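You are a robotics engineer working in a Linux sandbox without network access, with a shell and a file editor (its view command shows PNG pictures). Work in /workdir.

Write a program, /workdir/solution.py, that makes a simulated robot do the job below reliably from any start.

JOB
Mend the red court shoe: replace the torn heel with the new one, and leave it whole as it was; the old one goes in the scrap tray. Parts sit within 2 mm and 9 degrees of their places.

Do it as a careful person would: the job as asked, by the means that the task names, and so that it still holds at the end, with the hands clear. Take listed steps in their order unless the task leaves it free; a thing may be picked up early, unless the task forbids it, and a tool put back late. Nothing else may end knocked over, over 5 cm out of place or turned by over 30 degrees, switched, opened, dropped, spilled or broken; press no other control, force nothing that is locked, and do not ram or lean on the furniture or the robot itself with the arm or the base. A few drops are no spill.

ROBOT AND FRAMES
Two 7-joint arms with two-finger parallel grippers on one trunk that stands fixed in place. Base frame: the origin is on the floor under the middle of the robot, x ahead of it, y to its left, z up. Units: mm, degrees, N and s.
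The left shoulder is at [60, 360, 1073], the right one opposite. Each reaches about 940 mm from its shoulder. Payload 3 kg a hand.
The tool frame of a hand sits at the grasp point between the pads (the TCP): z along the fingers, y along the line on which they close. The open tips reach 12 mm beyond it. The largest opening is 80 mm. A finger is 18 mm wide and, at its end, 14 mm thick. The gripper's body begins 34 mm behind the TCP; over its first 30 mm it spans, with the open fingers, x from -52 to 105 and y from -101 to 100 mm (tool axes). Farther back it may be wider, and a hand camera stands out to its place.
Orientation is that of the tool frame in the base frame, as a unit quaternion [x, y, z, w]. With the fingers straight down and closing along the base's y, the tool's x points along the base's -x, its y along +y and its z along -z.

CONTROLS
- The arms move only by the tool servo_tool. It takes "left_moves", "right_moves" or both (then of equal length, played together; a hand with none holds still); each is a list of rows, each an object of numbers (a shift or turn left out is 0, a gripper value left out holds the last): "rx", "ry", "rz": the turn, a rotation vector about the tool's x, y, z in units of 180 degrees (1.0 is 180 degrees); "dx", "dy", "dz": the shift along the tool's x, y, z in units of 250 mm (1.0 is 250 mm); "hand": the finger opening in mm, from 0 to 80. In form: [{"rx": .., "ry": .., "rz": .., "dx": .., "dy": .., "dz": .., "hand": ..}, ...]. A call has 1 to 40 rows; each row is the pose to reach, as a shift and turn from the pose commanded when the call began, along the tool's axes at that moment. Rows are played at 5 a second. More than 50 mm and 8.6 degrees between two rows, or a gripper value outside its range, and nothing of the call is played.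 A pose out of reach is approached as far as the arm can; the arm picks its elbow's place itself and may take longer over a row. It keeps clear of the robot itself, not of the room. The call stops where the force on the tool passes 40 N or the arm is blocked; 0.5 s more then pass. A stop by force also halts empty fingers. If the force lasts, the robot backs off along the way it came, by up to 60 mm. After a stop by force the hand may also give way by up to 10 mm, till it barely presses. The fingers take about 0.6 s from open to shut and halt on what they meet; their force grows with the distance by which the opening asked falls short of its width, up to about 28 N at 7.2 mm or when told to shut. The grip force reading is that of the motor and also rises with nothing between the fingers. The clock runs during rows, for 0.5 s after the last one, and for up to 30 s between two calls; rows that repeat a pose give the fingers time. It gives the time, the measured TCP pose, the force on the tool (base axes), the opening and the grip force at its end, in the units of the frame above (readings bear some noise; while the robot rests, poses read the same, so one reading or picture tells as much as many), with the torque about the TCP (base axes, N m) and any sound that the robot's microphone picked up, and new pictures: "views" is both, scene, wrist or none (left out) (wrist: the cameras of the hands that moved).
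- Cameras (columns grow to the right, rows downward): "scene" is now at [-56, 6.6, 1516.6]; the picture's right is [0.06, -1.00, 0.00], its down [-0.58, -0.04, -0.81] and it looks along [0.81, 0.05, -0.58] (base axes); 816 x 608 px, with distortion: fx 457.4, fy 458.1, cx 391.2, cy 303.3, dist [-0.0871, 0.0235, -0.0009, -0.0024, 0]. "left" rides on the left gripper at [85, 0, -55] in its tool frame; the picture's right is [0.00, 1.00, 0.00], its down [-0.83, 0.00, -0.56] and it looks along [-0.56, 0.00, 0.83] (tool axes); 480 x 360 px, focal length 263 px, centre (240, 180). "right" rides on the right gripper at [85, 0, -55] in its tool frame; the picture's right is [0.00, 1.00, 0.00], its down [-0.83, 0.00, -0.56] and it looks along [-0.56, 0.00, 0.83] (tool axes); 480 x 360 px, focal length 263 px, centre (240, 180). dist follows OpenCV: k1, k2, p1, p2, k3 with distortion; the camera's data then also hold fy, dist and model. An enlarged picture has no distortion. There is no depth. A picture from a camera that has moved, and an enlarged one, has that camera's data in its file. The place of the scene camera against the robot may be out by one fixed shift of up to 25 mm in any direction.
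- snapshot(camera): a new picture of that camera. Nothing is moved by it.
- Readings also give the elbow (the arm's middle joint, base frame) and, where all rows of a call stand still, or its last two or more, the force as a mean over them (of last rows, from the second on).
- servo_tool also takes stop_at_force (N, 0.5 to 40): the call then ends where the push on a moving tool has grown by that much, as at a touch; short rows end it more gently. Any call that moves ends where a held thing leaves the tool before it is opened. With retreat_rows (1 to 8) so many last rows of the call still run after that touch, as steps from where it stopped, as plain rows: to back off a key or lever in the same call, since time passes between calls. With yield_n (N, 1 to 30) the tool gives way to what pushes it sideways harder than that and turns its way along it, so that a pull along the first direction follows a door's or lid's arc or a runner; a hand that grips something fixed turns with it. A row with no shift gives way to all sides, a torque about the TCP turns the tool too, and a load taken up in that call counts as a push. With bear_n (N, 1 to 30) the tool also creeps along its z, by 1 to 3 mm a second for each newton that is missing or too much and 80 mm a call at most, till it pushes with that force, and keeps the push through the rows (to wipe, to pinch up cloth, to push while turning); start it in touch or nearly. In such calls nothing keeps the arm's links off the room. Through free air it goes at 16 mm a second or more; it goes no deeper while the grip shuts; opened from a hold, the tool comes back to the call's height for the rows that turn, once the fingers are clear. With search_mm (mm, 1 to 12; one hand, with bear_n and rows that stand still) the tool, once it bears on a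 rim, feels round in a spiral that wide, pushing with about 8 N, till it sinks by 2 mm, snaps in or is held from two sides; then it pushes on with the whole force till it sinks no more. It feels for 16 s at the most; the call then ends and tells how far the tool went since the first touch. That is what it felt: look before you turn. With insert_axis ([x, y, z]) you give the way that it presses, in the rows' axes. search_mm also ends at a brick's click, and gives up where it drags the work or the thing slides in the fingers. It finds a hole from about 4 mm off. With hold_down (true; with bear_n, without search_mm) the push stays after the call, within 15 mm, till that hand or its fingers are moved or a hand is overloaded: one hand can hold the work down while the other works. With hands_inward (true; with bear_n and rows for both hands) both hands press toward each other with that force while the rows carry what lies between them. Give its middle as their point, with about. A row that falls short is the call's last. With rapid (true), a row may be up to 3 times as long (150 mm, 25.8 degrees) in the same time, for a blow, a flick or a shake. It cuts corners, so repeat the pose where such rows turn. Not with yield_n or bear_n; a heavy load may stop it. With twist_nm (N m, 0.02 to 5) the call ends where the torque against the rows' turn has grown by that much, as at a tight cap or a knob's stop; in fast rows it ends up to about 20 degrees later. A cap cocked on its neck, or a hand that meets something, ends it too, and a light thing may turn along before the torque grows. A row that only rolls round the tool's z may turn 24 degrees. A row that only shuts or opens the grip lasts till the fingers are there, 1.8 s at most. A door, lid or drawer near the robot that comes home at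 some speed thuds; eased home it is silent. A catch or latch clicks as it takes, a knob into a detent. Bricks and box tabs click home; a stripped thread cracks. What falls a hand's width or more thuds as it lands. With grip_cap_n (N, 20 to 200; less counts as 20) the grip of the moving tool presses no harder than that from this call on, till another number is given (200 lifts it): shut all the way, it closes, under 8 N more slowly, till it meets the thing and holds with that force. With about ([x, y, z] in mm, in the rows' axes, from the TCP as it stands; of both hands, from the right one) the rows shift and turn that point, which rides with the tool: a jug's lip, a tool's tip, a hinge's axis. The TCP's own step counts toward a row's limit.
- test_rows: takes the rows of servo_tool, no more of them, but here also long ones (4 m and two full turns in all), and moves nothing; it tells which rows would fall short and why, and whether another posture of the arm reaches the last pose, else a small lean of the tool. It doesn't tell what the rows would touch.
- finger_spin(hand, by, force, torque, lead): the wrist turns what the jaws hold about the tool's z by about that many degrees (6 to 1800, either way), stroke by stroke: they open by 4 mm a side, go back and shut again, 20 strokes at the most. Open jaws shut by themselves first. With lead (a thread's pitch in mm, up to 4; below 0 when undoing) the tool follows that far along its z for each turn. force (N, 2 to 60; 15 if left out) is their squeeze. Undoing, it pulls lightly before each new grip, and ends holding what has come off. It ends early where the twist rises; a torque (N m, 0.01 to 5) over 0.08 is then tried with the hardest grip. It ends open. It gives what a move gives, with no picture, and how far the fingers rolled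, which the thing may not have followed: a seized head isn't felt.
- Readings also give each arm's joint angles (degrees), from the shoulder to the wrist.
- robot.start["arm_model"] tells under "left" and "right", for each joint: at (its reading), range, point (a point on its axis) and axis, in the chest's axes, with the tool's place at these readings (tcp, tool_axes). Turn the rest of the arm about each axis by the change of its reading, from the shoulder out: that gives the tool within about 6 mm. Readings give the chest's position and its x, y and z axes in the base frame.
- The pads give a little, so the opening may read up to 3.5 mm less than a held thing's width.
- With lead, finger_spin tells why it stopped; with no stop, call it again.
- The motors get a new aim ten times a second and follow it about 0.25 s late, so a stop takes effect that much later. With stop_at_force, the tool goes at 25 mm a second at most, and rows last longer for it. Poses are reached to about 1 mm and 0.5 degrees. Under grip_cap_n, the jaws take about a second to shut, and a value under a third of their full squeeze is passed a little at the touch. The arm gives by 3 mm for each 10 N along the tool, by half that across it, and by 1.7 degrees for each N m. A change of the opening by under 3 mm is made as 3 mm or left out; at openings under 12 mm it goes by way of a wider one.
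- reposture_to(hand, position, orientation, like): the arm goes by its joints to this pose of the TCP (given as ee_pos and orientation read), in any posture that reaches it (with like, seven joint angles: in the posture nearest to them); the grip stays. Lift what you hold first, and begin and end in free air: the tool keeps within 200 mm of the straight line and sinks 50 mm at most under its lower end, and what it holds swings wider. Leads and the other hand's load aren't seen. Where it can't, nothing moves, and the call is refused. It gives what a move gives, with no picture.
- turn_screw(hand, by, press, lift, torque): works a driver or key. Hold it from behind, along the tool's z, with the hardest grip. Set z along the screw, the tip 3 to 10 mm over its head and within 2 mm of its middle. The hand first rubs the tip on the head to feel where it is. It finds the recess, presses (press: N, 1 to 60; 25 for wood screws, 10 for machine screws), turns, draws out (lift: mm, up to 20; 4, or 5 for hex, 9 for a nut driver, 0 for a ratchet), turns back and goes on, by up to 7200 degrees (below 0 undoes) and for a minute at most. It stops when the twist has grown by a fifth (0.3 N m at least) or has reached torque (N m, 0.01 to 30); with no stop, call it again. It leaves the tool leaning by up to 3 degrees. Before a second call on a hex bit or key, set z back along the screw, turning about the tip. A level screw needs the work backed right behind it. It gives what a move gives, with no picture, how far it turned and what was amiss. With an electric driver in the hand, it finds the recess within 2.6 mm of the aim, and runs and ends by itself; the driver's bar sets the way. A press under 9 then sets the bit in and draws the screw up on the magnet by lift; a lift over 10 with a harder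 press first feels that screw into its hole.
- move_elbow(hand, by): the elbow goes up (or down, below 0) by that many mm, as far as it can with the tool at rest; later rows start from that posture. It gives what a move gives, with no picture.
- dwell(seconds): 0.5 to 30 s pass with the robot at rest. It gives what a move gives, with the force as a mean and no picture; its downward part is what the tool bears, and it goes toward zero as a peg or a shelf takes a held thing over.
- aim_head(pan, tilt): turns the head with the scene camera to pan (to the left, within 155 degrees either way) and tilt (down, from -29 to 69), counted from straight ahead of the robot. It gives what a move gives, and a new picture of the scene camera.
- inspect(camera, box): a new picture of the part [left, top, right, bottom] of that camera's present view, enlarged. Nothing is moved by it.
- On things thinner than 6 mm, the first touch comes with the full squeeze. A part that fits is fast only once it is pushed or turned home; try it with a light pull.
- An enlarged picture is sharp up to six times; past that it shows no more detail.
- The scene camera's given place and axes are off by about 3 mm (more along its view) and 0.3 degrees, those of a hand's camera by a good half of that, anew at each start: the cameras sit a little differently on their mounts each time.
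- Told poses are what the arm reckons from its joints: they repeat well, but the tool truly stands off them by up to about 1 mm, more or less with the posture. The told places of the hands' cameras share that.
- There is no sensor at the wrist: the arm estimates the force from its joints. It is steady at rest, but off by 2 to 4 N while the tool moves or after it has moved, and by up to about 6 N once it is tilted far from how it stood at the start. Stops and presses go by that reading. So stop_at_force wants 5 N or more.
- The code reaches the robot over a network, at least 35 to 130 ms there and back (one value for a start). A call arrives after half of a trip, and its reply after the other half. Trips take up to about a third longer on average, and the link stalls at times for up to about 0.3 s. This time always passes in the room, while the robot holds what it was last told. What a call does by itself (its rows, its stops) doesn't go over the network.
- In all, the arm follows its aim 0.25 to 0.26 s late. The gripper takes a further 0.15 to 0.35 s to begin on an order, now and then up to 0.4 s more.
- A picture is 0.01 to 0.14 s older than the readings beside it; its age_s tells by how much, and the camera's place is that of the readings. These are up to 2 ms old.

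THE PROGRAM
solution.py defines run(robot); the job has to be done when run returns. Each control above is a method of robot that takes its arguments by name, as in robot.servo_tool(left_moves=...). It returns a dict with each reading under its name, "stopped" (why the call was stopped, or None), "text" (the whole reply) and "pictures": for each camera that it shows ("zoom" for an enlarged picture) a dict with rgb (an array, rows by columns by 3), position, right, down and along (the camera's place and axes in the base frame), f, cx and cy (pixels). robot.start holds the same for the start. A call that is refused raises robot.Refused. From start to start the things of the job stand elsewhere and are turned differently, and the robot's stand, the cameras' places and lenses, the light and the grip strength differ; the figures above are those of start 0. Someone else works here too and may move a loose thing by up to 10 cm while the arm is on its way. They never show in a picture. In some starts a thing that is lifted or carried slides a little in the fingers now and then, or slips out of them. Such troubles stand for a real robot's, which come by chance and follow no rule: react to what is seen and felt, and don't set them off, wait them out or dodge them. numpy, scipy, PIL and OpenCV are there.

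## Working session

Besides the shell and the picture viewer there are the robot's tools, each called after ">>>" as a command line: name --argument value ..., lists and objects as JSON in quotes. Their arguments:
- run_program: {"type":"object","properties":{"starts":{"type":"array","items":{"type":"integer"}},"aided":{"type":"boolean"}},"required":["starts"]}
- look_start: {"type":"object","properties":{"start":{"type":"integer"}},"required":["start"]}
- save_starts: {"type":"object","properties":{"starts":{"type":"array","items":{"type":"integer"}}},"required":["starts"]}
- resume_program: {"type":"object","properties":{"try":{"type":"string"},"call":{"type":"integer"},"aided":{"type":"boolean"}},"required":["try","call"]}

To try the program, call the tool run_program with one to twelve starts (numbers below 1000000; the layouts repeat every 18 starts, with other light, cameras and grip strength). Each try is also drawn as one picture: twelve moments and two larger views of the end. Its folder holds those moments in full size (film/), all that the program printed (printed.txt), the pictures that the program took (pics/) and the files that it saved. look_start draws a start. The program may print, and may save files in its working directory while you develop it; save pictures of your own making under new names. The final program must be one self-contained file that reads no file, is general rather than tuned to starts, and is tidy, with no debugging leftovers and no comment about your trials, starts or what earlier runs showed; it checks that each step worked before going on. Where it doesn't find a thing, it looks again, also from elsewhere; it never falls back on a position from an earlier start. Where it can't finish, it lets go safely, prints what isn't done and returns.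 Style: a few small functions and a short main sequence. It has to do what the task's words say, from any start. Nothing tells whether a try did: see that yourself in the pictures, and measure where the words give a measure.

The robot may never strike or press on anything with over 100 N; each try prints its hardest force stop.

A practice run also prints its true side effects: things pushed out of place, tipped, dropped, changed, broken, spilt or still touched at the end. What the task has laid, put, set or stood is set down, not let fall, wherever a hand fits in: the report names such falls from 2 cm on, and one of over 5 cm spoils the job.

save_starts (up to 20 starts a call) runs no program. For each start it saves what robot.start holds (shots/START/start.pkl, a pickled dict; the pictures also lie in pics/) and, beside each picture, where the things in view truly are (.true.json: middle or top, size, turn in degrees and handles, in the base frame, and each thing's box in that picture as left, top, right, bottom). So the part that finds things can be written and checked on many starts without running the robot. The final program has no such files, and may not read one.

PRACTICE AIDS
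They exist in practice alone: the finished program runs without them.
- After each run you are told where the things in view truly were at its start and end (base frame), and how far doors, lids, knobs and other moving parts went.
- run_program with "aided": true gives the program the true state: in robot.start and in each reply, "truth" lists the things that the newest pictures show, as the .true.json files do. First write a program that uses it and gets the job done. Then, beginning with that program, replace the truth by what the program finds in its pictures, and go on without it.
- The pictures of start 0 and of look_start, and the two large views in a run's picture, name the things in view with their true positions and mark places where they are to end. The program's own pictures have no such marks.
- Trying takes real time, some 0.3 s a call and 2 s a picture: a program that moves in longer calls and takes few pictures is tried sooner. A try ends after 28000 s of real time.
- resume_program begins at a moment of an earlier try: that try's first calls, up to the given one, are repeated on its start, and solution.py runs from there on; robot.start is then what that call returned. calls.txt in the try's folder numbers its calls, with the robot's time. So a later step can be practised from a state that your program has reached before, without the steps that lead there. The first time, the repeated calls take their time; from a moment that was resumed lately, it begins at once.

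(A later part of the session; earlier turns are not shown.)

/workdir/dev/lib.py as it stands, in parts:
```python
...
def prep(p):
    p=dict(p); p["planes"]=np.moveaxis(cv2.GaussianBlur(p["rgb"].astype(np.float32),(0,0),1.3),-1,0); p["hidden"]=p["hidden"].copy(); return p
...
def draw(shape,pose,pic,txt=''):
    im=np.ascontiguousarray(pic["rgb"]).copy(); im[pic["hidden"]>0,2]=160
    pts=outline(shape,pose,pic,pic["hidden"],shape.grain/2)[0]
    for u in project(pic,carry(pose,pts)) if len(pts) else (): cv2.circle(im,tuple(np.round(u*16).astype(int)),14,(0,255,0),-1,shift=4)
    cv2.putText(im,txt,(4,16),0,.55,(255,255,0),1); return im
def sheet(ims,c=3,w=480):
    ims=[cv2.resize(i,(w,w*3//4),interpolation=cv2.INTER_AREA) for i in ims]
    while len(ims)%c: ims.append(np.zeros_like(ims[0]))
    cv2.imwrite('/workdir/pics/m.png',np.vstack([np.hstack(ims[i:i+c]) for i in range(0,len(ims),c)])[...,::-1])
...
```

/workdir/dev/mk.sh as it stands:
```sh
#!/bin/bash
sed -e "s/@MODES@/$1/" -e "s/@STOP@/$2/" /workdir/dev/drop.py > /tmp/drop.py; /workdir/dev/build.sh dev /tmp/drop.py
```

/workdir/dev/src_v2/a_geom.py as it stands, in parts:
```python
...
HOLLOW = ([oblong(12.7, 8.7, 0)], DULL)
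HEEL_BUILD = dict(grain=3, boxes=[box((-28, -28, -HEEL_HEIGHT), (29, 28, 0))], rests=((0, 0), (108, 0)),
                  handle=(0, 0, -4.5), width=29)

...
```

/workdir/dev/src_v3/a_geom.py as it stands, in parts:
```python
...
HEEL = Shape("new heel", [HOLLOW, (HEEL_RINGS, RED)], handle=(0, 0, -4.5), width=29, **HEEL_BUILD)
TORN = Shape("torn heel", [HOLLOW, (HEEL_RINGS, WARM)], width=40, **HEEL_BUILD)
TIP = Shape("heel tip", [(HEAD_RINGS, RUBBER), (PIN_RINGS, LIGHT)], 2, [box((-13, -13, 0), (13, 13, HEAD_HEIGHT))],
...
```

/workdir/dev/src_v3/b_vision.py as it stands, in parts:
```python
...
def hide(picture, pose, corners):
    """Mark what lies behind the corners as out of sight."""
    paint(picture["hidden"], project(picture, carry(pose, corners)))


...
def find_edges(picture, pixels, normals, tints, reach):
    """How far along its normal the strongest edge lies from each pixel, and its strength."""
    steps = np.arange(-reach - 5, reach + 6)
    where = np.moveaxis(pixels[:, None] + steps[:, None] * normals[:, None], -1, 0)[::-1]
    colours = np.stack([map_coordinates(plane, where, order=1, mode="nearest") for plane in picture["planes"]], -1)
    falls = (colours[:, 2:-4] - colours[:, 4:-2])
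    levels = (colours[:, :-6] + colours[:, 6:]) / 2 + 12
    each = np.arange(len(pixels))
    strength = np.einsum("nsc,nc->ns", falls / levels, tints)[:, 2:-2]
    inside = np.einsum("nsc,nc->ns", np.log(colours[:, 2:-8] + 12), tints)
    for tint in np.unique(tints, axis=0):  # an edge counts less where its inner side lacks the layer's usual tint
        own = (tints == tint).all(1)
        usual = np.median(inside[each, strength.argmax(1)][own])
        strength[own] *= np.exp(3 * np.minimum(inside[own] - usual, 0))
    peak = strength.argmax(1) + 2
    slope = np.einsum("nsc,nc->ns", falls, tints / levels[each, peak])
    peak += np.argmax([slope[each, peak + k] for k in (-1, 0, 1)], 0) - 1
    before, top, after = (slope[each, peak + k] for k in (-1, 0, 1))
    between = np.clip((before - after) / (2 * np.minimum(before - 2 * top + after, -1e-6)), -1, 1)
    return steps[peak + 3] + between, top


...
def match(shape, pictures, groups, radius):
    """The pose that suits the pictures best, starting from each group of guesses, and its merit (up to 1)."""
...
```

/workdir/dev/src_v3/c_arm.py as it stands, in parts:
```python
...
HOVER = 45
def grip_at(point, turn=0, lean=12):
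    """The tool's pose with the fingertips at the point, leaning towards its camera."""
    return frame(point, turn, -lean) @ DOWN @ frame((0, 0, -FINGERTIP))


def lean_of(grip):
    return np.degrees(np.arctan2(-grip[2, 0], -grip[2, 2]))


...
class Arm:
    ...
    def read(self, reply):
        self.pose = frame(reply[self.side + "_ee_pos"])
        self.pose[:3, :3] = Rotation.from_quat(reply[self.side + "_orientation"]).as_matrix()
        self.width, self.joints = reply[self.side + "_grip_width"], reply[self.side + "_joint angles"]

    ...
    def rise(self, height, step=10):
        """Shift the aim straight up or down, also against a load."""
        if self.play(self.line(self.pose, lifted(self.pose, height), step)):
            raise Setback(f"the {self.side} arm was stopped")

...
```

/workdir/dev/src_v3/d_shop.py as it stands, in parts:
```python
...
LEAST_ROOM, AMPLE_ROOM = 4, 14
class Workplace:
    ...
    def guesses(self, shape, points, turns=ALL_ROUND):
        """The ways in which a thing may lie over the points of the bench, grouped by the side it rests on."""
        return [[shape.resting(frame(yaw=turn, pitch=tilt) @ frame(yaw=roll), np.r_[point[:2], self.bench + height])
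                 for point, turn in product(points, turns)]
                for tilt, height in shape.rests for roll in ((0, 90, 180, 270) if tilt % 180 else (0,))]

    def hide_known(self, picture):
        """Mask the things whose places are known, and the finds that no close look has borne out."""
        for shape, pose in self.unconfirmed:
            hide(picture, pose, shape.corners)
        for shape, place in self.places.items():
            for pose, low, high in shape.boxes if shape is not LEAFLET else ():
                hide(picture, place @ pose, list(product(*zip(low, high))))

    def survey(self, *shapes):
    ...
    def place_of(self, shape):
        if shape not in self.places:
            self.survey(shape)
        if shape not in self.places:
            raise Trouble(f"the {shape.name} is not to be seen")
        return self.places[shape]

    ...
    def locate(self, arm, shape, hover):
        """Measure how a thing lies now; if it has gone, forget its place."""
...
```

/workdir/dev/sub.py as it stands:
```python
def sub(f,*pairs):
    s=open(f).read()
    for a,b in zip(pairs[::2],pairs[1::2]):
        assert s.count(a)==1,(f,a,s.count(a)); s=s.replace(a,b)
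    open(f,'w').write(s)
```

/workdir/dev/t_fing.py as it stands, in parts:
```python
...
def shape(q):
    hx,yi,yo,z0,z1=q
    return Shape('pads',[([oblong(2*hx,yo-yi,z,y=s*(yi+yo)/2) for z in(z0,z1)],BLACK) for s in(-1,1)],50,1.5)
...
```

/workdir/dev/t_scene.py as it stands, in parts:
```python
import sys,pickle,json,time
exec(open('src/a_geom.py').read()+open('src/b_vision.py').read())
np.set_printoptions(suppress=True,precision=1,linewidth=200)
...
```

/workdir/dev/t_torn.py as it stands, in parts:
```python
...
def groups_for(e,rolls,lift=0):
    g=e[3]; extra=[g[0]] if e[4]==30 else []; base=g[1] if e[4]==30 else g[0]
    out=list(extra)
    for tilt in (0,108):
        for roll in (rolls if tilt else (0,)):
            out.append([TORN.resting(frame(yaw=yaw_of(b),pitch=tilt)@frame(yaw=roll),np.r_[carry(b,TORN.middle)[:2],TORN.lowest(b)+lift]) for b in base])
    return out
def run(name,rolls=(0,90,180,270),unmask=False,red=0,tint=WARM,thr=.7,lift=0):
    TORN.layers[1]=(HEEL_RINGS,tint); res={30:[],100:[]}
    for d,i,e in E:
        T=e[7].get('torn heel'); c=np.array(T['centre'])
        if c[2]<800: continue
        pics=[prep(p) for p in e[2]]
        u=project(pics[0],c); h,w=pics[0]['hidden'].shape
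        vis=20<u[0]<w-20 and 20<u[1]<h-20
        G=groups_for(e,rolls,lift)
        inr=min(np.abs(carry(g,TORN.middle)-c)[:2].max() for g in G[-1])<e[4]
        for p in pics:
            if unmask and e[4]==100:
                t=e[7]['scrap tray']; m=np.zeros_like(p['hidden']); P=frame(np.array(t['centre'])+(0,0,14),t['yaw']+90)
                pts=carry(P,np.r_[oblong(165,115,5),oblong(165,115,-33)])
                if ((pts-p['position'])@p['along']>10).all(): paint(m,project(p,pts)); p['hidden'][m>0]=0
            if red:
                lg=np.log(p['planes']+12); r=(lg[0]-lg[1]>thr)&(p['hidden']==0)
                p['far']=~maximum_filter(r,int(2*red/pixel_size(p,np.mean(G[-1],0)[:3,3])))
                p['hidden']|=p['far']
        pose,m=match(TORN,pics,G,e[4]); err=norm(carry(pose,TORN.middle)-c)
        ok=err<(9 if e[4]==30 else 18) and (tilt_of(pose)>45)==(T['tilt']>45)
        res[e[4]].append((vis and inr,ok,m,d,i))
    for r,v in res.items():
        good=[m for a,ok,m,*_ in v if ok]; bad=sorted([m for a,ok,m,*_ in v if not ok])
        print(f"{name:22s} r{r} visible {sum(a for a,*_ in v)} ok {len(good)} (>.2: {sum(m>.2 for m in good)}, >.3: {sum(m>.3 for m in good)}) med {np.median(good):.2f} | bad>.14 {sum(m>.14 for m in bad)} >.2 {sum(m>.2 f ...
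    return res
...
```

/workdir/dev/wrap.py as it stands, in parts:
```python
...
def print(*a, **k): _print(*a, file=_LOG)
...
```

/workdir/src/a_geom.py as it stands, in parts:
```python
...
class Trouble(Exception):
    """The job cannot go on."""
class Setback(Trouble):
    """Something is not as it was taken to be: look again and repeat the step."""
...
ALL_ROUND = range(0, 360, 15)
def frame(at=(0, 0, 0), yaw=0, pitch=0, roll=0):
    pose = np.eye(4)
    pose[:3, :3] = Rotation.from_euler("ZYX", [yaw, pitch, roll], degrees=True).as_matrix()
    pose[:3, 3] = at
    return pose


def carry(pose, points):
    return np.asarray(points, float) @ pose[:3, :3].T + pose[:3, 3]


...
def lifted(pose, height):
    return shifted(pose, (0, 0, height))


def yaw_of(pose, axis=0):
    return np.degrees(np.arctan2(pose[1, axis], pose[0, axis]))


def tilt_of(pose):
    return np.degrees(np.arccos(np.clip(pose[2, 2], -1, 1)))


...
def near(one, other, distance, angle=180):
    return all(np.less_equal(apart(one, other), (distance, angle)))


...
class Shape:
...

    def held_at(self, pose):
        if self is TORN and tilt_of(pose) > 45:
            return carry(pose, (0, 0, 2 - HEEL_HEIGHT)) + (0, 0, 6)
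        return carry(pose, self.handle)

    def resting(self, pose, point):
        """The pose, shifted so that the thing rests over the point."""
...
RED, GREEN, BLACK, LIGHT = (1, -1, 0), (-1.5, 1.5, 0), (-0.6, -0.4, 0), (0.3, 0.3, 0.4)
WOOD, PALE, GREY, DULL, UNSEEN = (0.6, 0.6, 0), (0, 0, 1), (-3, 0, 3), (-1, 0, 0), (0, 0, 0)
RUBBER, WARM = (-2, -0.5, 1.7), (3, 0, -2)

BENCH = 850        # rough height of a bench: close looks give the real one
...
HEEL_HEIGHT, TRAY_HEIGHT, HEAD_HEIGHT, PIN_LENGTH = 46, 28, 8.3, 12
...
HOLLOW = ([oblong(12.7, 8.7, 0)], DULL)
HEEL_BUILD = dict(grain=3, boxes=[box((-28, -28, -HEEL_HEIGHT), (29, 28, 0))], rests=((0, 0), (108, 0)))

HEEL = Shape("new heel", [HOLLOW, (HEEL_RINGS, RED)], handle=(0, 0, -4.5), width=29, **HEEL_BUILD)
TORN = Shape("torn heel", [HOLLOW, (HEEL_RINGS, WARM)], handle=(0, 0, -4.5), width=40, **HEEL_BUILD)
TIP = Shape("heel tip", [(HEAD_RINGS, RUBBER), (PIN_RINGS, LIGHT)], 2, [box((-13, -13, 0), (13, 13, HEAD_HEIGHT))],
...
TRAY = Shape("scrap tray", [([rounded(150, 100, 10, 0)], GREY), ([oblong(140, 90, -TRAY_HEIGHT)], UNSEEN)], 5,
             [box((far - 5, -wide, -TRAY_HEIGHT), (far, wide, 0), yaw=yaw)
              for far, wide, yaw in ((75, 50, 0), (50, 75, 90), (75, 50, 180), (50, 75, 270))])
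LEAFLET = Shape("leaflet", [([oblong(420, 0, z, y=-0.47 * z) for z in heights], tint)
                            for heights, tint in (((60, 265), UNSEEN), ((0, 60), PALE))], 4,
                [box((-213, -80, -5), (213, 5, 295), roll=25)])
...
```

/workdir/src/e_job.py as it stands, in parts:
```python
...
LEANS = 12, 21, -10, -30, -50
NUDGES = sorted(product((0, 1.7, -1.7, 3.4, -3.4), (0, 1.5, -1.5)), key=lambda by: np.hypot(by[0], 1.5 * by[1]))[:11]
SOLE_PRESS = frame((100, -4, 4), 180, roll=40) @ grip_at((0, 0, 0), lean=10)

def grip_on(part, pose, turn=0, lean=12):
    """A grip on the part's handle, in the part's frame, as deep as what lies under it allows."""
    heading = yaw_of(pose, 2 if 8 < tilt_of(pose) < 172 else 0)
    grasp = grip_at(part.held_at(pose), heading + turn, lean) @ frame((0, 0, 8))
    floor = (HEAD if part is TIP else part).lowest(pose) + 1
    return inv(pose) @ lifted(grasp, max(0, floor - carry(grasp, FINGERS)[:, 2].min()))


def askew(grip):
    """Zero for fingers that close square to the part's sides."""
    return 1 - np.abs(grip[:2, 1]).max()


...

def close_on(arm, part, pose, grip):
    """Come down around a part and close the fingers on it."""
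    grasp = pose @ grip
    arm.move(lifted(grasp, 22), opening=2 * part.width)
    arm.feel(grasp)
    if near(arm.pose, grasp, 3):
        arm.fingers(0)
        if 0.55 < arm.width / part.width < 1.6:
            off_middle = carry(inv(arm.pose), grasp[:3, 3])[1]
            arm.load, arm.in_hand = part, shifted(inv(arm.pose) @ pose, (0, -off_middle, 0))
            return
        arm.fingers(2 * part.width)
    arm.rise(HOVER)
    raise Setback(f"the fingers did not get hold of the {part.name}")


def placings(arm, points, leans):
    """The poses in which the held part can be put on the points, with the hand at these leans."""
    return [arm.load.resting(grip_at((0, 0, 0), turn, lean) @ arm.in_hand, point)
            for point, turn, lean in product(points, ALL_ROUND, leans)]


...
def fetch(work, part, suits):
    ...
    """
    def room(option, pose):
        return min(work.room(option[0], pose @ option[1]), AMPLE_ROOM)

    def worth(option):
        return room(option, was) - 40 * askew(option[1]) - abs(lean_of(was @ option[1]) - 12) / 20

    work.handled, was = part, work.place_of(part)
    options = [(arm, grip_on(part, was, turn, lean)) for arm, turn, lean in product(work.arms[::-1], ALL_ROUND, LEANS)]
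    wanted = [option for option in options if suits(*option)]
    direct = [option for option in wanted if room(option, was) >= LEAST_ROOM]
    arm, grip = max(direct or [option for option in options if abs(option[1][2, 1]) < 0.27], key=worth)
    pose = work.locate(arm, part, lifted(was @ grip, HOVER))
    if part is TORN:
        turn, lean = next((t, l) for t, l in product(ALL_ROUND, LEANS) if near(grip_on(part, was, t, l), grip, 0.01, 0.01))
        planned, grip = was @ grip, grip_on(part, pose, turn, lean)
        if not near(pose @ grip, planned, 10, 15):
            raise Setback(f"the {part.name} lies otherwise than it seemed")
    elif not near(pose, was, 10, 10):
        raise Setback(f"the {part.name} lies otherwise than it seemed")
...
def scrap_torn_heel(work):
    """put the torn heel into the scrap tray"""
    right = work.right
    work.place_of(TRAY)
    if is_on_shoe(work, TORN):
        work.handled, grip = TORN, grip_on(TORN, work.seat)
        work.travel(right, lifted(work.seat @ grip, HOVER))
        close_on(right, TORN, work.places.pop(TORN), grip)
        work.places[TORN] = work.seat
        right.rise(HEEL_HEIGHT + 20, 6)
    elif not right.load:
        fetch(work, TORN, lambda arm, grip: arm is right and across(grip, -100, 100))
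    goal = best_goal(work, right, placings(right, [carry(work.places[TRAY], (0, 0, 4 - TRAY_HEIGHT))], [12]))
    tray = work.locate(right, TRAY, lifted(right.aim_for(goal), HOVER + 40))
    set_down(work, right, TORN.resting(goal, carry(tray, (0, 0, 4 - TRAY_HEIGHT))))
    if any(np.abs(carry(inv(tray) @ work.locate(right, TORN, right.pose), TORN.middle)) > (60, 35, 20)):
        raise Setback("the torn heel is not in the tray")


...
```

```bash
cat /tmp/bash_jobs.1000/bda9aba39186/stdout /tmp/bash_jobs.1000/bda9aba39186/stderr
```

```text
real	19m37.393s
red=0                  r30 visible 37 ok 24 (>.2: 21, >.3: 16) med 0.43 | bad>.14 11 >.2 7 top [0.27, 0.28, 0.28, 0.3]
red=0                  r100 visible 65 ok 25 (>.2: 22, >.3: 10) med 0.27 | bad>.14 16 >.2 2 top [0.18, 0.19, 0.21, 0.23]
unmask=1,rolls=R8      r30 visible 37 ok 22 (>.2: 21, >.3: 16) med 0.45 | bad>.14 16 >.2 9 top [0.27, 0.28, 0.28, 0.3]
unmask=1,rolls=R8      r100 visible 65 ok 45 (>.2: 42, >.3: 28) med 0.33 | bad>.14 18 >.2 7 top [0.26, 0.26, 0.3, 0.34]
unmask=1,red=15        r30 visible 37 ok 24 (>.2: 21, >.3: 15) med 0.40 | bad>.14 9 >.2 6 top [0.24, 0.25, 0.26, 0.3]
unmask=1,red=15        r100 visible 65 ok 27 (>.2: 24, >.3: 11) med 0.27 | bad>.14 25 >.2 15 top [0.31, 0.32, 0.32, 0.35]
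unmask=1,red=15,rolls=R8 r30 visible 37 ok 25 (>.2: 22, >.3: 17) med 0.41 | bad>.14 8 >.2 5 top [0.25, 0.25, 0.26, 0.3]
unmask=1,red=15,rolls=R8 r100 visible 65 ok 41 (>.2: 36, >.3: 18) med 0.28 | bad>.14 16 >.2 11 top [0.29, 0.31, 0.32, 0.35]
```

```bash
cd /workdir; cat > /tmp/v.py <<'E'
__name__='x'
exec(open('/workdir/dev/t_torn.py').read())
ims=[]
for d,i,e in E:
    if e[4]!=30: continue
    T=e[7]['torn heel']; c=np.array(T['centre'])
    if c[2]<800: continue
    pics=[prep(p) for p in e[2]]; G=groups_for(e,range(0,360,45))
    pose,m=match(TORN,pics,G,30); err=norm(carry(pose,TORN.middle)-c)
    if err>=9 or m<.2 or (tilt_of(pose)>45)!=(T['tilt']>45):
        print(d,i,round(m,2),round(err),(carry(G[1][0],TORN.middle)-c),round(tilt_of(pose)),T['tilt']); ims+=[draw(TORN,pose,p,f'{d} {i} {m:.2f}') for p in pics]
sheet(ims[:24],6,280)
E
python3 /tmp/v.py
```

```text
034_start0 19 0.3 13 [-27.7   0.9   0.4] 108 107
034_start0 21 0.18 1 [0.8 0.8 0.4] 93 107
034_start0 24 0.16 9 [ 5.1 -4.7  0.4] 111 107
034_start4 19 0.28 16 [0.1 0.2 1.1] 113 107
034_start4 22 0.16 25 [ 49.7 -15.4   1.1] 119 107
034_start4 29 0.28 26 [ 5.  -4.4  1.1] 103 107
034_start4 30 0.16 17 [-6.6 25.4  1.1] 117 107
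034_start4 37 0.26 26 [ 2.9 -1.5  1.1] 105 107
034_start4 38 0.15 17 [-6.7 25.6  1.1] 117 107
034_start4 46 0.22 14 [-0.9 -1.4  1.1] 96 107
034_start4 53 0.24 26 [ 5.1 -3.8  1.1] 104 107
034_start4 54 0.18 17 [-7.  24.6  1.1] 116 107
034_start4 62 0.24 14 [-0.2 -1.5  1.1] 95 107
034_start4 69 0.27 27 [ 5.  -4.6  1.1] 102 107
034_start4 70 0.17 17 [-7.2 25.6  1.1] 116 107
034_start4 77 0.27 28 [ 5.2 -1.5  1.1] 103 107
034_start5 19 0.14 9 [ 4.1 -1.1  1.2] 107 107
036_start67 26 0.12 27 [11.1 40.1 -0.5] 0 107
```

View /workdir/pics/m.png

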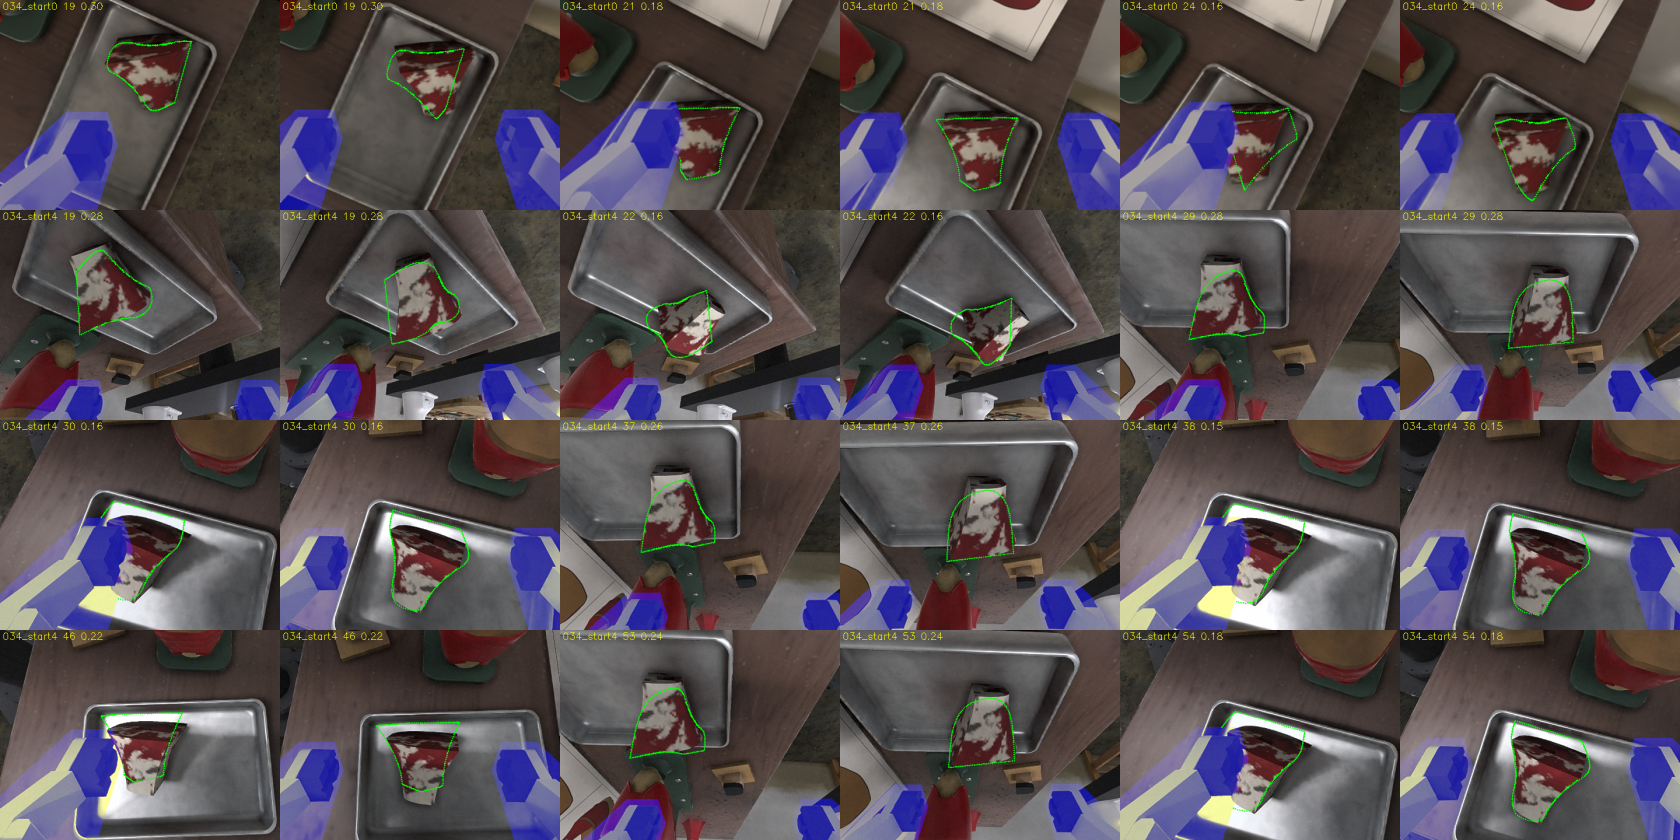

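```bash
cd /workdir; cat > dev/t_torn2.py <<'E'
__name__='x'
exec(open('/workdir/dev/t_torn.py').read())
src=open('/workdir/src/b_vision.py').read()
exec(src.replace('np.exp(3 * np.minimum','np.exp(K * np.minimum'))
seen=set(); E2=[]
for d,i,e in E:
    if e[4]==30:
        key=(d,tuple(np.round(e[2][1]['position']/25)),tuple(e[7]['torn heel']['centre']))
        if key not in seen: seen.add(key); E2.append((d,i,e))
E=E2
for a in sys.argv[1:]:
    K,t=eval(a)
    import warnings; warnings.simplefilter('ignore')
    run(a,rolls=range(0,360,45),tint=t)
E
(python3 dev/t_torn2.py '3,(3,0,-2)' '0,(3,0,-2)' '0,(3,0,-3)' '0,(6,0,-6)' '0,(6,0,-5.5)' '1,(4,0,-4)'| grep r30 > /tmp/a.txt) & python3 dev/t_torn2.py '0,(3,-3,0)' '0,(4,-2,-2)' '0,(10,0,-10)' '0,(3,3,-6)' '0,(2.5,0,-3)' '0,(5,0,-4)'| grep r30 > /tmp/b.txt; wait; cat /tmp/a.txt /tmp/b.txt
```

```text
3,(3,0,-2)             r30 visible 25 ok 19 (>.2: 18, >.3: 15) med 0.46 | bad>.14 7 >.2 4 top [0.22, 0.28, 0.28, 0.3]
0,(3,0,-2)             r30 visible 25 ok 20 (>.2: 19, >.3: 16) med 0.47 | bad>.14 6 >.2 4 top [0.21, 0.21, 0.29, 0.33]
0,(3,0,-3)             r30 visible 25 ok 23 (>.2: 20, >.3: 15) med 0.49 | bad>.14 3 >.2 2 top [0.12, 0.17, 0.21, 0.33]
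0,(6,0,-6)             r30 visible 25 ok 21 (>.2: 20, >.3: 17) med 0.55 | bad>.14 5 >.2 4 top [0.23, 0.24, 0.24, 0.38]
0,(6,0,-5.5)           r30 visible 25 ok 20 (>.2: 19, >.3: 16) med 0.60 | bad>.14 5 >.2 4 top [0.24, 0.29, 0.33, 0.33]
1,(4,0,-4)             r30 visible 25 ok 22 (>.2: 20, >.3: 17) med 0.48 | bad>.14 4 >.2 2 top [0.14, 0.19, 0.2, 0.35]
0,(3,-3,0)             r30 visible 25 ok 22 (>.2: 15, >.3: 12) med 0.35 | bad>.14 4 >.2 2 top [0.15, 0.19, 0.28, 0.31]
0,(4,-2,-2)            r30 visible 25 ok 23 (>.2: 20, >.3: 15) med 0.38 | bad>.14 3 >.2 1 top [0.12, 0.18, 0.18, 0.35]
0,(10,0,-10)           r30 visible 25 ok 19 (>.2: 19, >.3: 15) med 0.57 | bad>.14 7 >.2 7 top [0.27, 0.29, 0.41, 0.43]
0,(3,3,-6)             r30 visible 25 ok 23 (>.2: 22, >.3: 17) med 0.55 | bad>.14 4 >.2 4 top [0.2, 0.21, 0.21, 0.34]
0,(2.5,0,-3)           r30 visible 25 ok 19 (>.2: 17, >.3: 13) med 0.35 | bad>.14 6 >.2 3 top [0.18, 0.21, 0.26, 0.35]
0,(5,0,-4)             r30 visible 25 ok 21 (>.2: 20, >.3: 19) med 0.58 | bad>.14 5 >.2 4 top [0.23, 0.26, 0.28, 0.32]
```

```bash
cd /workdir; (python3 dev/t_torn2.py '3,(3,0,-3)' '3,(4,0,-4)' '3,(3,3,-6)' '3,(3,1,-3.7)' | grep r30 > /tmp/a.txt) & python3 dev/t_torn2.py '1.5,(3,3,-6)' '1.5,(3,1,-4)' '3,(2,2,-4)' '3,(3,-1,-2)'| grep r30 > /tmp/b.txt; wait; cat /tmp/a.txt /tmp/b.txt
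```

```text
3,(3,0,-3)             r30 visible 25 ok 22 (>.2: 19, >.3: 15) med 0.42 | bad>.14 3 >.2 2 top [0.12, 0.17, 0.22, 0.32]
3,(4,0,-4)             r30 visible 25 ok 21 (>.2: 20, >.3: 16) med 0.43 | bad>.14 3 >.2 1 top [0.14, 0.2, 0.2, 0.35]
3,(3,3,-6)             r30 visible 25 ok 22 (>.2: 20, >.3: 16) med 0.46 | bad>.14 4 >.2 2 top [0.17, 0.19, 0.2, 0.33]
3,(3,1,-3.7)           r30 visible 25 ok 22 (>.2: 21, >.3: 18) med 0.48 | bad>.14 3 >.2 2 top [0.08, 0.18, 0.24, 0.28]
1.5,(3,3,-6)           r30 visible 25 ok 23 (>.2: 21, >.3: 16) med 0.49 | bad>.14 4 >.2 3 top [0.2, 0.2, 0.21, 0.33]
1.5,(3,1,-4)           r30 visible 25 ok 21 (>.2: 19, >.3: 16) med 0.51 | bad>.14 5 >.2 3 top [0.19, 0.21, 0.23, 0.33]
3,(2,2,-4)             r30 visible 25 ok 22 (>.2: 21, >.3: 16) med 0.43 | bad>.14 4 >.2 1 top [0.16, 0.17, 0.18, 0.3]
3,(3,-1,-2)            r30 visible 25 ok 21 (>.2: 19, >.3: 13) med 0.43 | bad>.14 3 >.2 2 top [0.1, 0.17, 0.21, 0.32]
```

```bash
cd /workdir; python3 - <<'E'
exec(open('dev/sub.py').read())
sub('src/a_geom.py','''    def held_at(self, pose):
        if self is TORN and tilt_of(pose) > 45:
            return carry(pose, (0, 0, 2 - HEEL_HEIGHT)) + (0, 0, 6)
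        return carry(pose, self.handle)

''','',
'''WOOD, PALE, GREY, DULL, UNSEEN = (0.6, 0.6, 0), (0, 0, 1), (-3, 0, 3), (-1, 0, 0), (0, 0, 0)
RUBBER, WARM = (-2, -0.5, 1.7), (3, 0, -2)
''','''WOOD, PALE, GREY, DULL = (0.6, 0.6, 0), (0, 0, 1), (-3, 0, 3), (-1, 0, 0)
RUBBER, WARM, UNSEEN = (-2, -0.5, 1.7), (3, 1, -3.7), (0, 0, 0)
''',
'''rests=((0, 0), (108, 0)))''','''rests=((0, 0), (108, 0)),
                  handle=(0, 0, -4.5))''',
'''RED)], handle=(0, 0, -4.5), width''','''RED)], width''','''WARM)], handle=(0, 0, -4.5), width''','''WARM)], width''')
sub('src/d_shop.py','''for roll in ((0, 90, 180, 270) if tilt % 180 else (0,))]''','''for roll in range(0, 360, 45 if tilt % 180 else 360)]''',
'''            for pose, low, high in shape.boxes if shape is not LEAFLET else ():
                hide(picture, place @ pose, list(product(*zip(low, high))))
''','''            margin = 8 if shape in (HEEL, TORN) else 0
            for pose, low, high in shape.boxes if shape not in (LEAFLET, TRAY) else ():
                hide(picture, place @ pose, list(product(*zip(np.subtract(low, margin), np.add(high, margin)))))
''')
s=open('src/e_job.py').read()
a=s.index('    def room(option, pose):'); b=s.index('    close_on(arm, part, pose, grip)\n    arm.rise(HOVER + 20, 8)')
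s=s[:a]+'''    def room(option, pose):
        return min(work.room(option[0], pose @ option[1]), AMPLE_ROOM)

    def worth(option):
        return room(option, was) - 40 * askew(option[1]) - abs(lean_of(was @ option[1]) - 12) / 20

    work.handled, was = part, work.place_of(part)
    options = [(arm, grip_on(part, was, *way), way) for arm in work.arms[::-1] for way in product(ALL_ROUND, LEANS)]
    wanted = [option for option in options if suits(*option[:2])]
    direct = [option for option in wanted if room(option, was) >= LEAST_ROOM]
    arm, planned, way = max(direct or [option for option in options if abs(option[1][2, 1]) < 0.27], key=worth)
    pose = work.locate(arm, part, lifted(was @ planned, HOVER))
    grip = grip_on(part, pose, *way)
    if not near(pose @ grip, was @ planned, 10, 10) or abs(tilt_of(pose) - tilt_of(was)) > 15:
        raise Setback(f"the {part.name} lies otherwise than it seemed")
    if not wanted or room((arm, grip), pose) < 0:
        raise Trouble(f"there is no room for a hand at the {part.name}")
'''+s[b:]
open('src/e_job.py','w').write(s)
sub('src/e_job.py','''    """A grip on the part's handle, in the part's frame, as deep as what lies under it allows."""
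    heading = yaw_of(pose, 2 if 8 < tilt_of(pose) < 172 else 0)
    grasp = grip_at(part.held_at(pose), heading + turn, lean) @ frame((0, 0, 8))
''','''    """A grip on the part's handle, in the part's frame, as deep as what lies under it allows.

    A torn heel that lies is taken by its wide end, which stands out over the rim of the tray.
    """
    heading, handle = yaw_of(pose, 2 if 8 < tilt_of(pose) < 172 else 0), carry(pose, part.handle)
    if part is TORN and tilt_of(pose) > 45:
        handle = carry(lifted(pose, 6), (0, 0, 2 - HEEL_HEIGHT))
    grasp = grip_at(handle, heading + turn, lean) @ frame((0, 0, 8))
''',
'''placings(right, [carry(work.places[TRAY], (0, 0, 4 - TRAY_HEIGHT))], [12]))''','''placings(right, [carry(work.places[TRAY], TRAY_FLOOR)], [lean_of(right.pose)]))''',
'''carry(tray, (0, 0, 4 - TRAY_HEIGHT))))''','''carry(tray, TRAY_FLOOR)))''',
'''SOLE_PRESS =''','''TRAY_FLOOR = 0, 0, 4 - TRAY_HEIGHT
SOLE_PRESS =''')
E
dev/mk.sh B scrap_torn_heel
```

```text
1086 solution.py
```

>>> run_program --starts '[0,4,5,7,8,10,11,12]' --aided true

```text
start 0: the program ran to its end; ended at 600 s after 167 calls; force stops 0; side effects: re tip on the floor; picture: runs/037_start0/film.png
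truly, at the start (base frame, mm): new heel middle [657.0, 96.0, 873.0], turned -39.0 degrees; small heel tip middle [761.0, -126.0, 1006.0], turned 90.0 degrees; torn heel middle [761.0, -126.0, 984.0], turned 90.0 degrees; scrap tray top [700.0, -228.0, 854.0], turned -93.0 degrees; red court shoe middle [762.0, -35.0, 945.0], turned 90.0 degrees; scrap tray middle [700.0, -228.0, 864.0], turned -93.0 degrees
truly, at the end (base frame, mm): new heel middle [657.0, 96.0, 873.0], turned -39.0 degrees; small heel tip middle [-765.0, -479.0, 13.0], turned 3.0 degrees; torn heel middle [761.0, -126.0, 984.0], turned 90.0 degrees; scrap tray top [700.0, -228.0, 854.0], turned -93.0 degrees; scrap tray middle [700.0, -228.0, 864.0], turned -93.0 degrees
truly, parts that move: top stock chest drawer slides from 0 (shut) to 343 (open) mm: 0 at the start, 0 to 0 on the way, 0 at the end; second stock chest drawer slides from 0 (shut) to 343 (open) mm: 0 at the start, 0 to 0 on the way, 0 at the end

start 4: the program ran to its end; ended at 153 s after 79 calls; force stops 0; side effects: none; picture: runs/037_start4/film.png
truly, at the start (base frame, mm): new heel middle [676.0, 137.0, 873.0], turned -27.0 degrees; small heel tip middle [711.0, -176.0, 1006.0], turned 90.0 degrees; torn heel middle [711.0, -176.0, 984.0], turned 90.0 degrees; scrap tray top [702.0, -279.0, 854.0], turned -86.0 degrees; scrap tray middle [702.0, -279.0, 864.0], turned -86.0 degrees; red court shoe middle [712.0, -85.0, 945.0], turned 90.0 degrees; drilled block middle [606.0, -144.0, 862.0], turned -67.0 degrees
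truly, at the end (base frame, mm): new heel middle [676.0, 137.0, 873.0], turned -27.0 degrees; small heel tip middle [606.0, -144.0, 872.0], turned 15.0 degrees; torn heel middle [701.0, -280.0, 877.0], turned 89.0 degrees; scrap tray top [702.0, -279.0, 854.0], turned -86.0 degrees; scrap tray middle [702.0, -279.0, 864.0], turned -86.0 degrees; drilled block middle [606.0, -144.0, 862.0], turned -67.0 degrees; red court shoe middle [712.0, -85.0, 945.0], turned 90.0 degrees; leaflet middle [899.0, -102.0, 983.0], turned -90.0 degrees; top stock chest drawer middle [705.0, 0.0, 723.0], slid to 0.0 (shut 0.0, open 343.0)
truly, parts that move: top stock chest drawer slides from 0 (shut) to 343 (open) mm: 0 at the start, 0 to 0 on the way, 0 at the end; second stock chest drawer slides from 0 (shut) to 343 (open) mm: 0 at the start, 0 to 0 on the way, 0 at the end

start 5: the program ran to its end; ended at 645 s after 287 calls; force stops 0; side effects: re worn was dropped, not set down; picture: runs/037_start5/film.png
truly, at the start (base frame, mm): new heel middle [729.0, 179.0, 873.0], turned -50.0 degrees; small heel tip middle [711.0, -177.0, 1006.0], turned 90.0 degrees; torn heel middle [711.0, -176.0, 984.0], turned 90.0 degrees; scrap tray top [643.0, -291.0, 854.0], turned -95.0 degrees; red court shoe middle [712.0, -85.0, 945.0], turned 90.0 degrees; scrap tray middle [643.0, -291.0, 864.0], turned -95.0 degrees; drilled block middle [598.0, -150.0, 862.0], turned -73.0 degrees
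truly, at the end (base frame, mm): new heel middle [729.0, 179.0, 873.0], turned -50.0 degrees; small heel tip middle [598.0, -150.0, 872.0], turned 30.0 degrees; torn heel middle [603.0, -304.0, 887.0], turned 101.0 degrees; scrap tray top [643.0, -291.0, 854.0], turned -95.0 degrees; drilled block middle [598.0, -150.0, 862.0], turned -73.0 degrees; red court shoe middle [712.0, -85.0, 945.0], turned 90.0 degrees; scrap tray middle [643.0, -291.0, 864.0], turned -95.0 degrees; leaflet middle [891.0, -109.0, 983.0], turned -90.0 degrees; top stock chest drawer middle [705.0, 0.0, 723.0], slid to 0.0 (shut 0.0, open 343.0); second stock chest drawer middle [705.0, 0.0, 547.0], slid to 0.0 (shut 0.0, open 343.0)
truly, parts that move: top stock chest drawer slides from 0 (shut) to 343 (open) mm: 0 at the start, 0 to 0 on the way, 0 at the end; second stock chest drawer slides from 0 (shut) to 343 (open) mm: 0 at the start, 0 to 0 on the way, 0 at the end

start 7: the program ran to its end; ended at 172 s after 87 calls; force stops 0; side effects: re worn was dropped, not set down; picture: runs/037_start7/film.png
truly, at the start (base frame, mm): new heel middle [639.0, 225.0, 873.0], turned 131.0 degrees; small heel tip middle [711.0, -77.0, 1006.0], turned 90.0 degrees; torn heel middle [711.0, -76.0, 984.0], turned 90.0 degrees; scrap tray top [674.0, -186.0, 854.0], turned -97.0 degrees; scrap tray middle [674.0, -186.0, 864.0], turned -97.0 degrees; red court shoe middle [712.0, 15.0, 945.0], turned 90.0 degrees
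truly, at the end (base frame, mm): new heel middle [639.0, 225.0, 873.0], turned 131.0 degrees; small heel tip middle [608.0, 46.0, 872.0], turned 15.0 degrees; torn heel middle [696.0, -172.0, 873.0], turned 56.0 degrees; scrap tray top [677.0, -146.0, 854.0], turned -104.0 degrees; scrap tray middle [677.0, -146.0, 864.0], turned -104.0 degrees; red court shoe middle [712.0, 15.0, 945.0], turned 90.0 degrees; drilled block middle [607.0, 46.0, 862.0], turned -67.0 degrees; leaflet middle [878.0, -21.0, 983.0], turned -90.0 degrees; top stock chest drawer middle [705.0, 100.0, 723.0], slid to 0.0 (shut 0.0, open 343.0)
truly, parts that move: top stock chest drawer slides from 0 (shut) to 343 (open) mm: 0 at the start, 0 to 0 on the way, 0 at the end; second stock chest drawer slides from 0 (shut) to 343 (open) mm: 0 at the start, 0 to 0 on the way, 0 at the end

start 8: the program ran to its end; ended at 119 s after 57 calls; force stops 0; side effects: re worn was dropped, not set down; picture: runs/037_start8/film.png
truly, at the start (base frame, mm): new heel middle [608.0, 148.0, 873.0], turned 38.0 degrees; small heel tip middle [711.0, -77.0, 1006.0], turned 90.0 degrees; torn heel middle [711.0, -76.0, 984.0], turned 90.0 degrees; scrap tray top [655.0, -185.0, 854.0], turned -95.0 degrees; scrap tray middle [655.0, -185.0, 864.0], turned -95.0 degrees; red court shoe middle [712.0, 15.0, 945.0], turned 90.0 degrees; drilled block middle [617.0, 19.0, 862.0], turned -116.0 degrees
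truly, at the end (base frame, mm): new heel middle [608.0, 148.0, 873.0], turned 38.0 degrees; small heel tip middle [617.0, 19.0, 872.0], turned 1.0 degrees; torn heel middle [632.0, -196.0, 873.0], turned 56.0 degrees; scrap tray top [655.0, -185.0, 854.0], turned -95.0 degrees; scrap tray middle [655.0, -185.0, 864.0], turned -95.0 degrees; red court shoe middle [712.0, 14.0, 945.0], turned 90.0 degrees; drilled block middle [617.0, 19.0, 862.0], turned -116.0 degrees; leaflet middle [879.0, -12.0, 983.0], turned -93.0 degrees; top stock chest drawer middle [705.0, 100.0, 723.0], slid to 0.0 (shut 0.0, open 343.0)
truly, parts that move: top stock chest drawer slides from 0 (shut) to 343 (open) mm: 0 at the start, 0 to 0 on the way, 0 at the end; second stock chest drawer slides from 0 (shut) to 343 (open) mm: 0 at the start, 0 to 0 on the way, 0 at the end

start 10: the program ran to its end; ended at 594 s after 262 calls; force stops 0; side effects: none; picture: runs/037_start10/film.png
truly, at the start (base frame, mm): new heel middle [693.0, 215.0, 873.0], turned 75.0 degrees; small heel tip middle [761.0, -77.0, 1006.0], turned 90.0 degrees; torn heel middle [761.0, -76.0, 984.0], turned 90.0 degrees; scrap tray top [724.0, -190.0, 854.0], turned -94.0 degrees; scrap tray middle [724.0, -190.0, 864.0], turned -94.0 degrees; red court shoe middle [762.0, 15.0, 945.0], turned 90.0 degrees; drilled block middle [654.0, -59.0, 862.0], turned -75.0 degrees
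truly, at the end (base frame, mm): new heel middle [693.0, 215.0, 873.0], turned 75.0 degrees; small heel tip middle [653.0, -60.0, 872.0], turned 30.0 degrees; torn heel middle [634.0, 46.0, 870.0], turned -6.0 degrees; scrap tray top [714.0, -181.0, 854.0], turned -91.0 degrees; red court shoe middle [762.0, 14.0, 945.0], turned 90.0 degrees; leaflet middle [944.0, 92.0, 983.0], turned -92.0 degrees
truly, parts that move: top stock chest drawer slides from 0 (shut) to 343 (open) mm: 0 at the start, 0 to 0 on the way, 0 at the end; second stock chest drawer slides from 0 (shut) to 343 (open) mm: 0 at the start, 0 to 0 on the way, 0 at the end

start 11: the program ran to its end; ended at 287 s after 136 calls; force stops 13, the hardest at 64 N; side effects: re worn on the floor; re shoe is still touched; re worn was dropped, not set down; picture: runs/037_start11/film.png
truly, at the start (base frame, mm): new heel middle [719.0, 189.0, 873.0], turned 87.0 degrees; small heel tip middle [761.0, -77.0, 1006.0], turned 90.0 degrees; torn heel middle [761.0, -76.0, 984.0], turned 90.0 degrees; scrap tray top [722.0, -192.0, 854.0], turned -96.0 degrees; red court shoe middle [762.0, 15.0, 945.0], turned 90.0 degrees; scrap tray middle [722.0, -192.0, 864.0], turned -96.0 degrees; drilled block middle [667.0, 3.0, 862.0], turned -89.0 degrees
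truly, at the end (base frame, mm): new heel middle [719.0, 189.0, 873.0], turned 87.0 degrees; small heel tip middle [667.0, 3.0, 872.0], turned 15.0 degrees; torn heel middle [953.0, -845.0, 19.0], turned 56.0 degrees; scrap tray top [722.0, -192.0, 854.0], turned -96.0 degrees; red court shoe middle [762.0, 15.0, 945.0], turned 91.0 degrees; leaflet middle [940.0, 31.0, 983.0], turned -90.0 degrees; drilled block middle [667.0, 3.0, 862.0], turned -89.0 degrees; scrap tray middle [722.0, -192.0, 864.0], turned -96.0 degrees; top stock chest drawer middle [755.0, 100.0, 723.0], slid to 0.0 (shut 0.0, open 343.0)
truly, parts that move: top stock chest drawer slides from 0 (shut) to 343 (open) mm: 0 at the start, 0 to 0 on the way, 0 at the end; second stock chest drawer slides from 0 (shut) to 343 (open) mm: 0 at the start, 0 to 0 on the way, 0 at the end

start 12: the program ran to its end; ended at 158 s after 85 calls; force stops 0; side effects: none; picture: runs/037_start12/film.png
truly, at the start (base frame, mm): new heel middle [710.0, 162.0, 873.0], turned 54.0 degrees; small heel tip middle [761.0, -127.0, 1006.0], turned 90.0 degrees; torn heel middle [761.0, -126.0, 984.0], turned 90.0 degrees; scrap tray top [736.0, -233.0, 854.0], turned -94.0 degrees; red court shoe middle [762.0, -35.0, 945.0], turned 90.0 degrees; drilled block middle [649.0, -98.0, 862.0], turned -83.0 degrees; leaflet middle [931.0, -50.0, 983.0], turned -89.0 degrees; scrap tray middle [736.0, -233.0, 864.0], turned -94.0 degrees
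truly, at the end (base frame, mm): new heel middle [710.0, 162.0, 873.0], turned 54.0 degrees; small heel tip middle [649.0, -98.0, 872.0], turned 29.0 degrees; torn heel middle [736.0, -233.0, 877.0], turned 60.0 degrees; scrap tray top [736.0, -233.0, 854.0], turned -94.0 degrees; scrap tray middle [736.0, -233.0, 864.0], turned -94.0 degrees; drilled block middle [649.0, -98.0, 862.0], turned -83.0 degrees; red court shoe middle [762.0, -35.0, 945.0], turned 90.0 degrees; leaflet middle [931.0, -50.0, 983.0], turned -89.0 degrees; top stock chest drawer middle [755.0, 50.0, 723.0], slid to 0.0 (shut 0.0, open 343.0)
truly, parts that move: top stock chest drawer slides from 0 (shut) to 343 (open) mm: 0 at the start, 0 to 0 on the way, 0 at the end; second stock chest drawer slides from 0 (shut) to 343 (open) mm: 0 at the start, 0 to 0 on the way, 0 at the end
```

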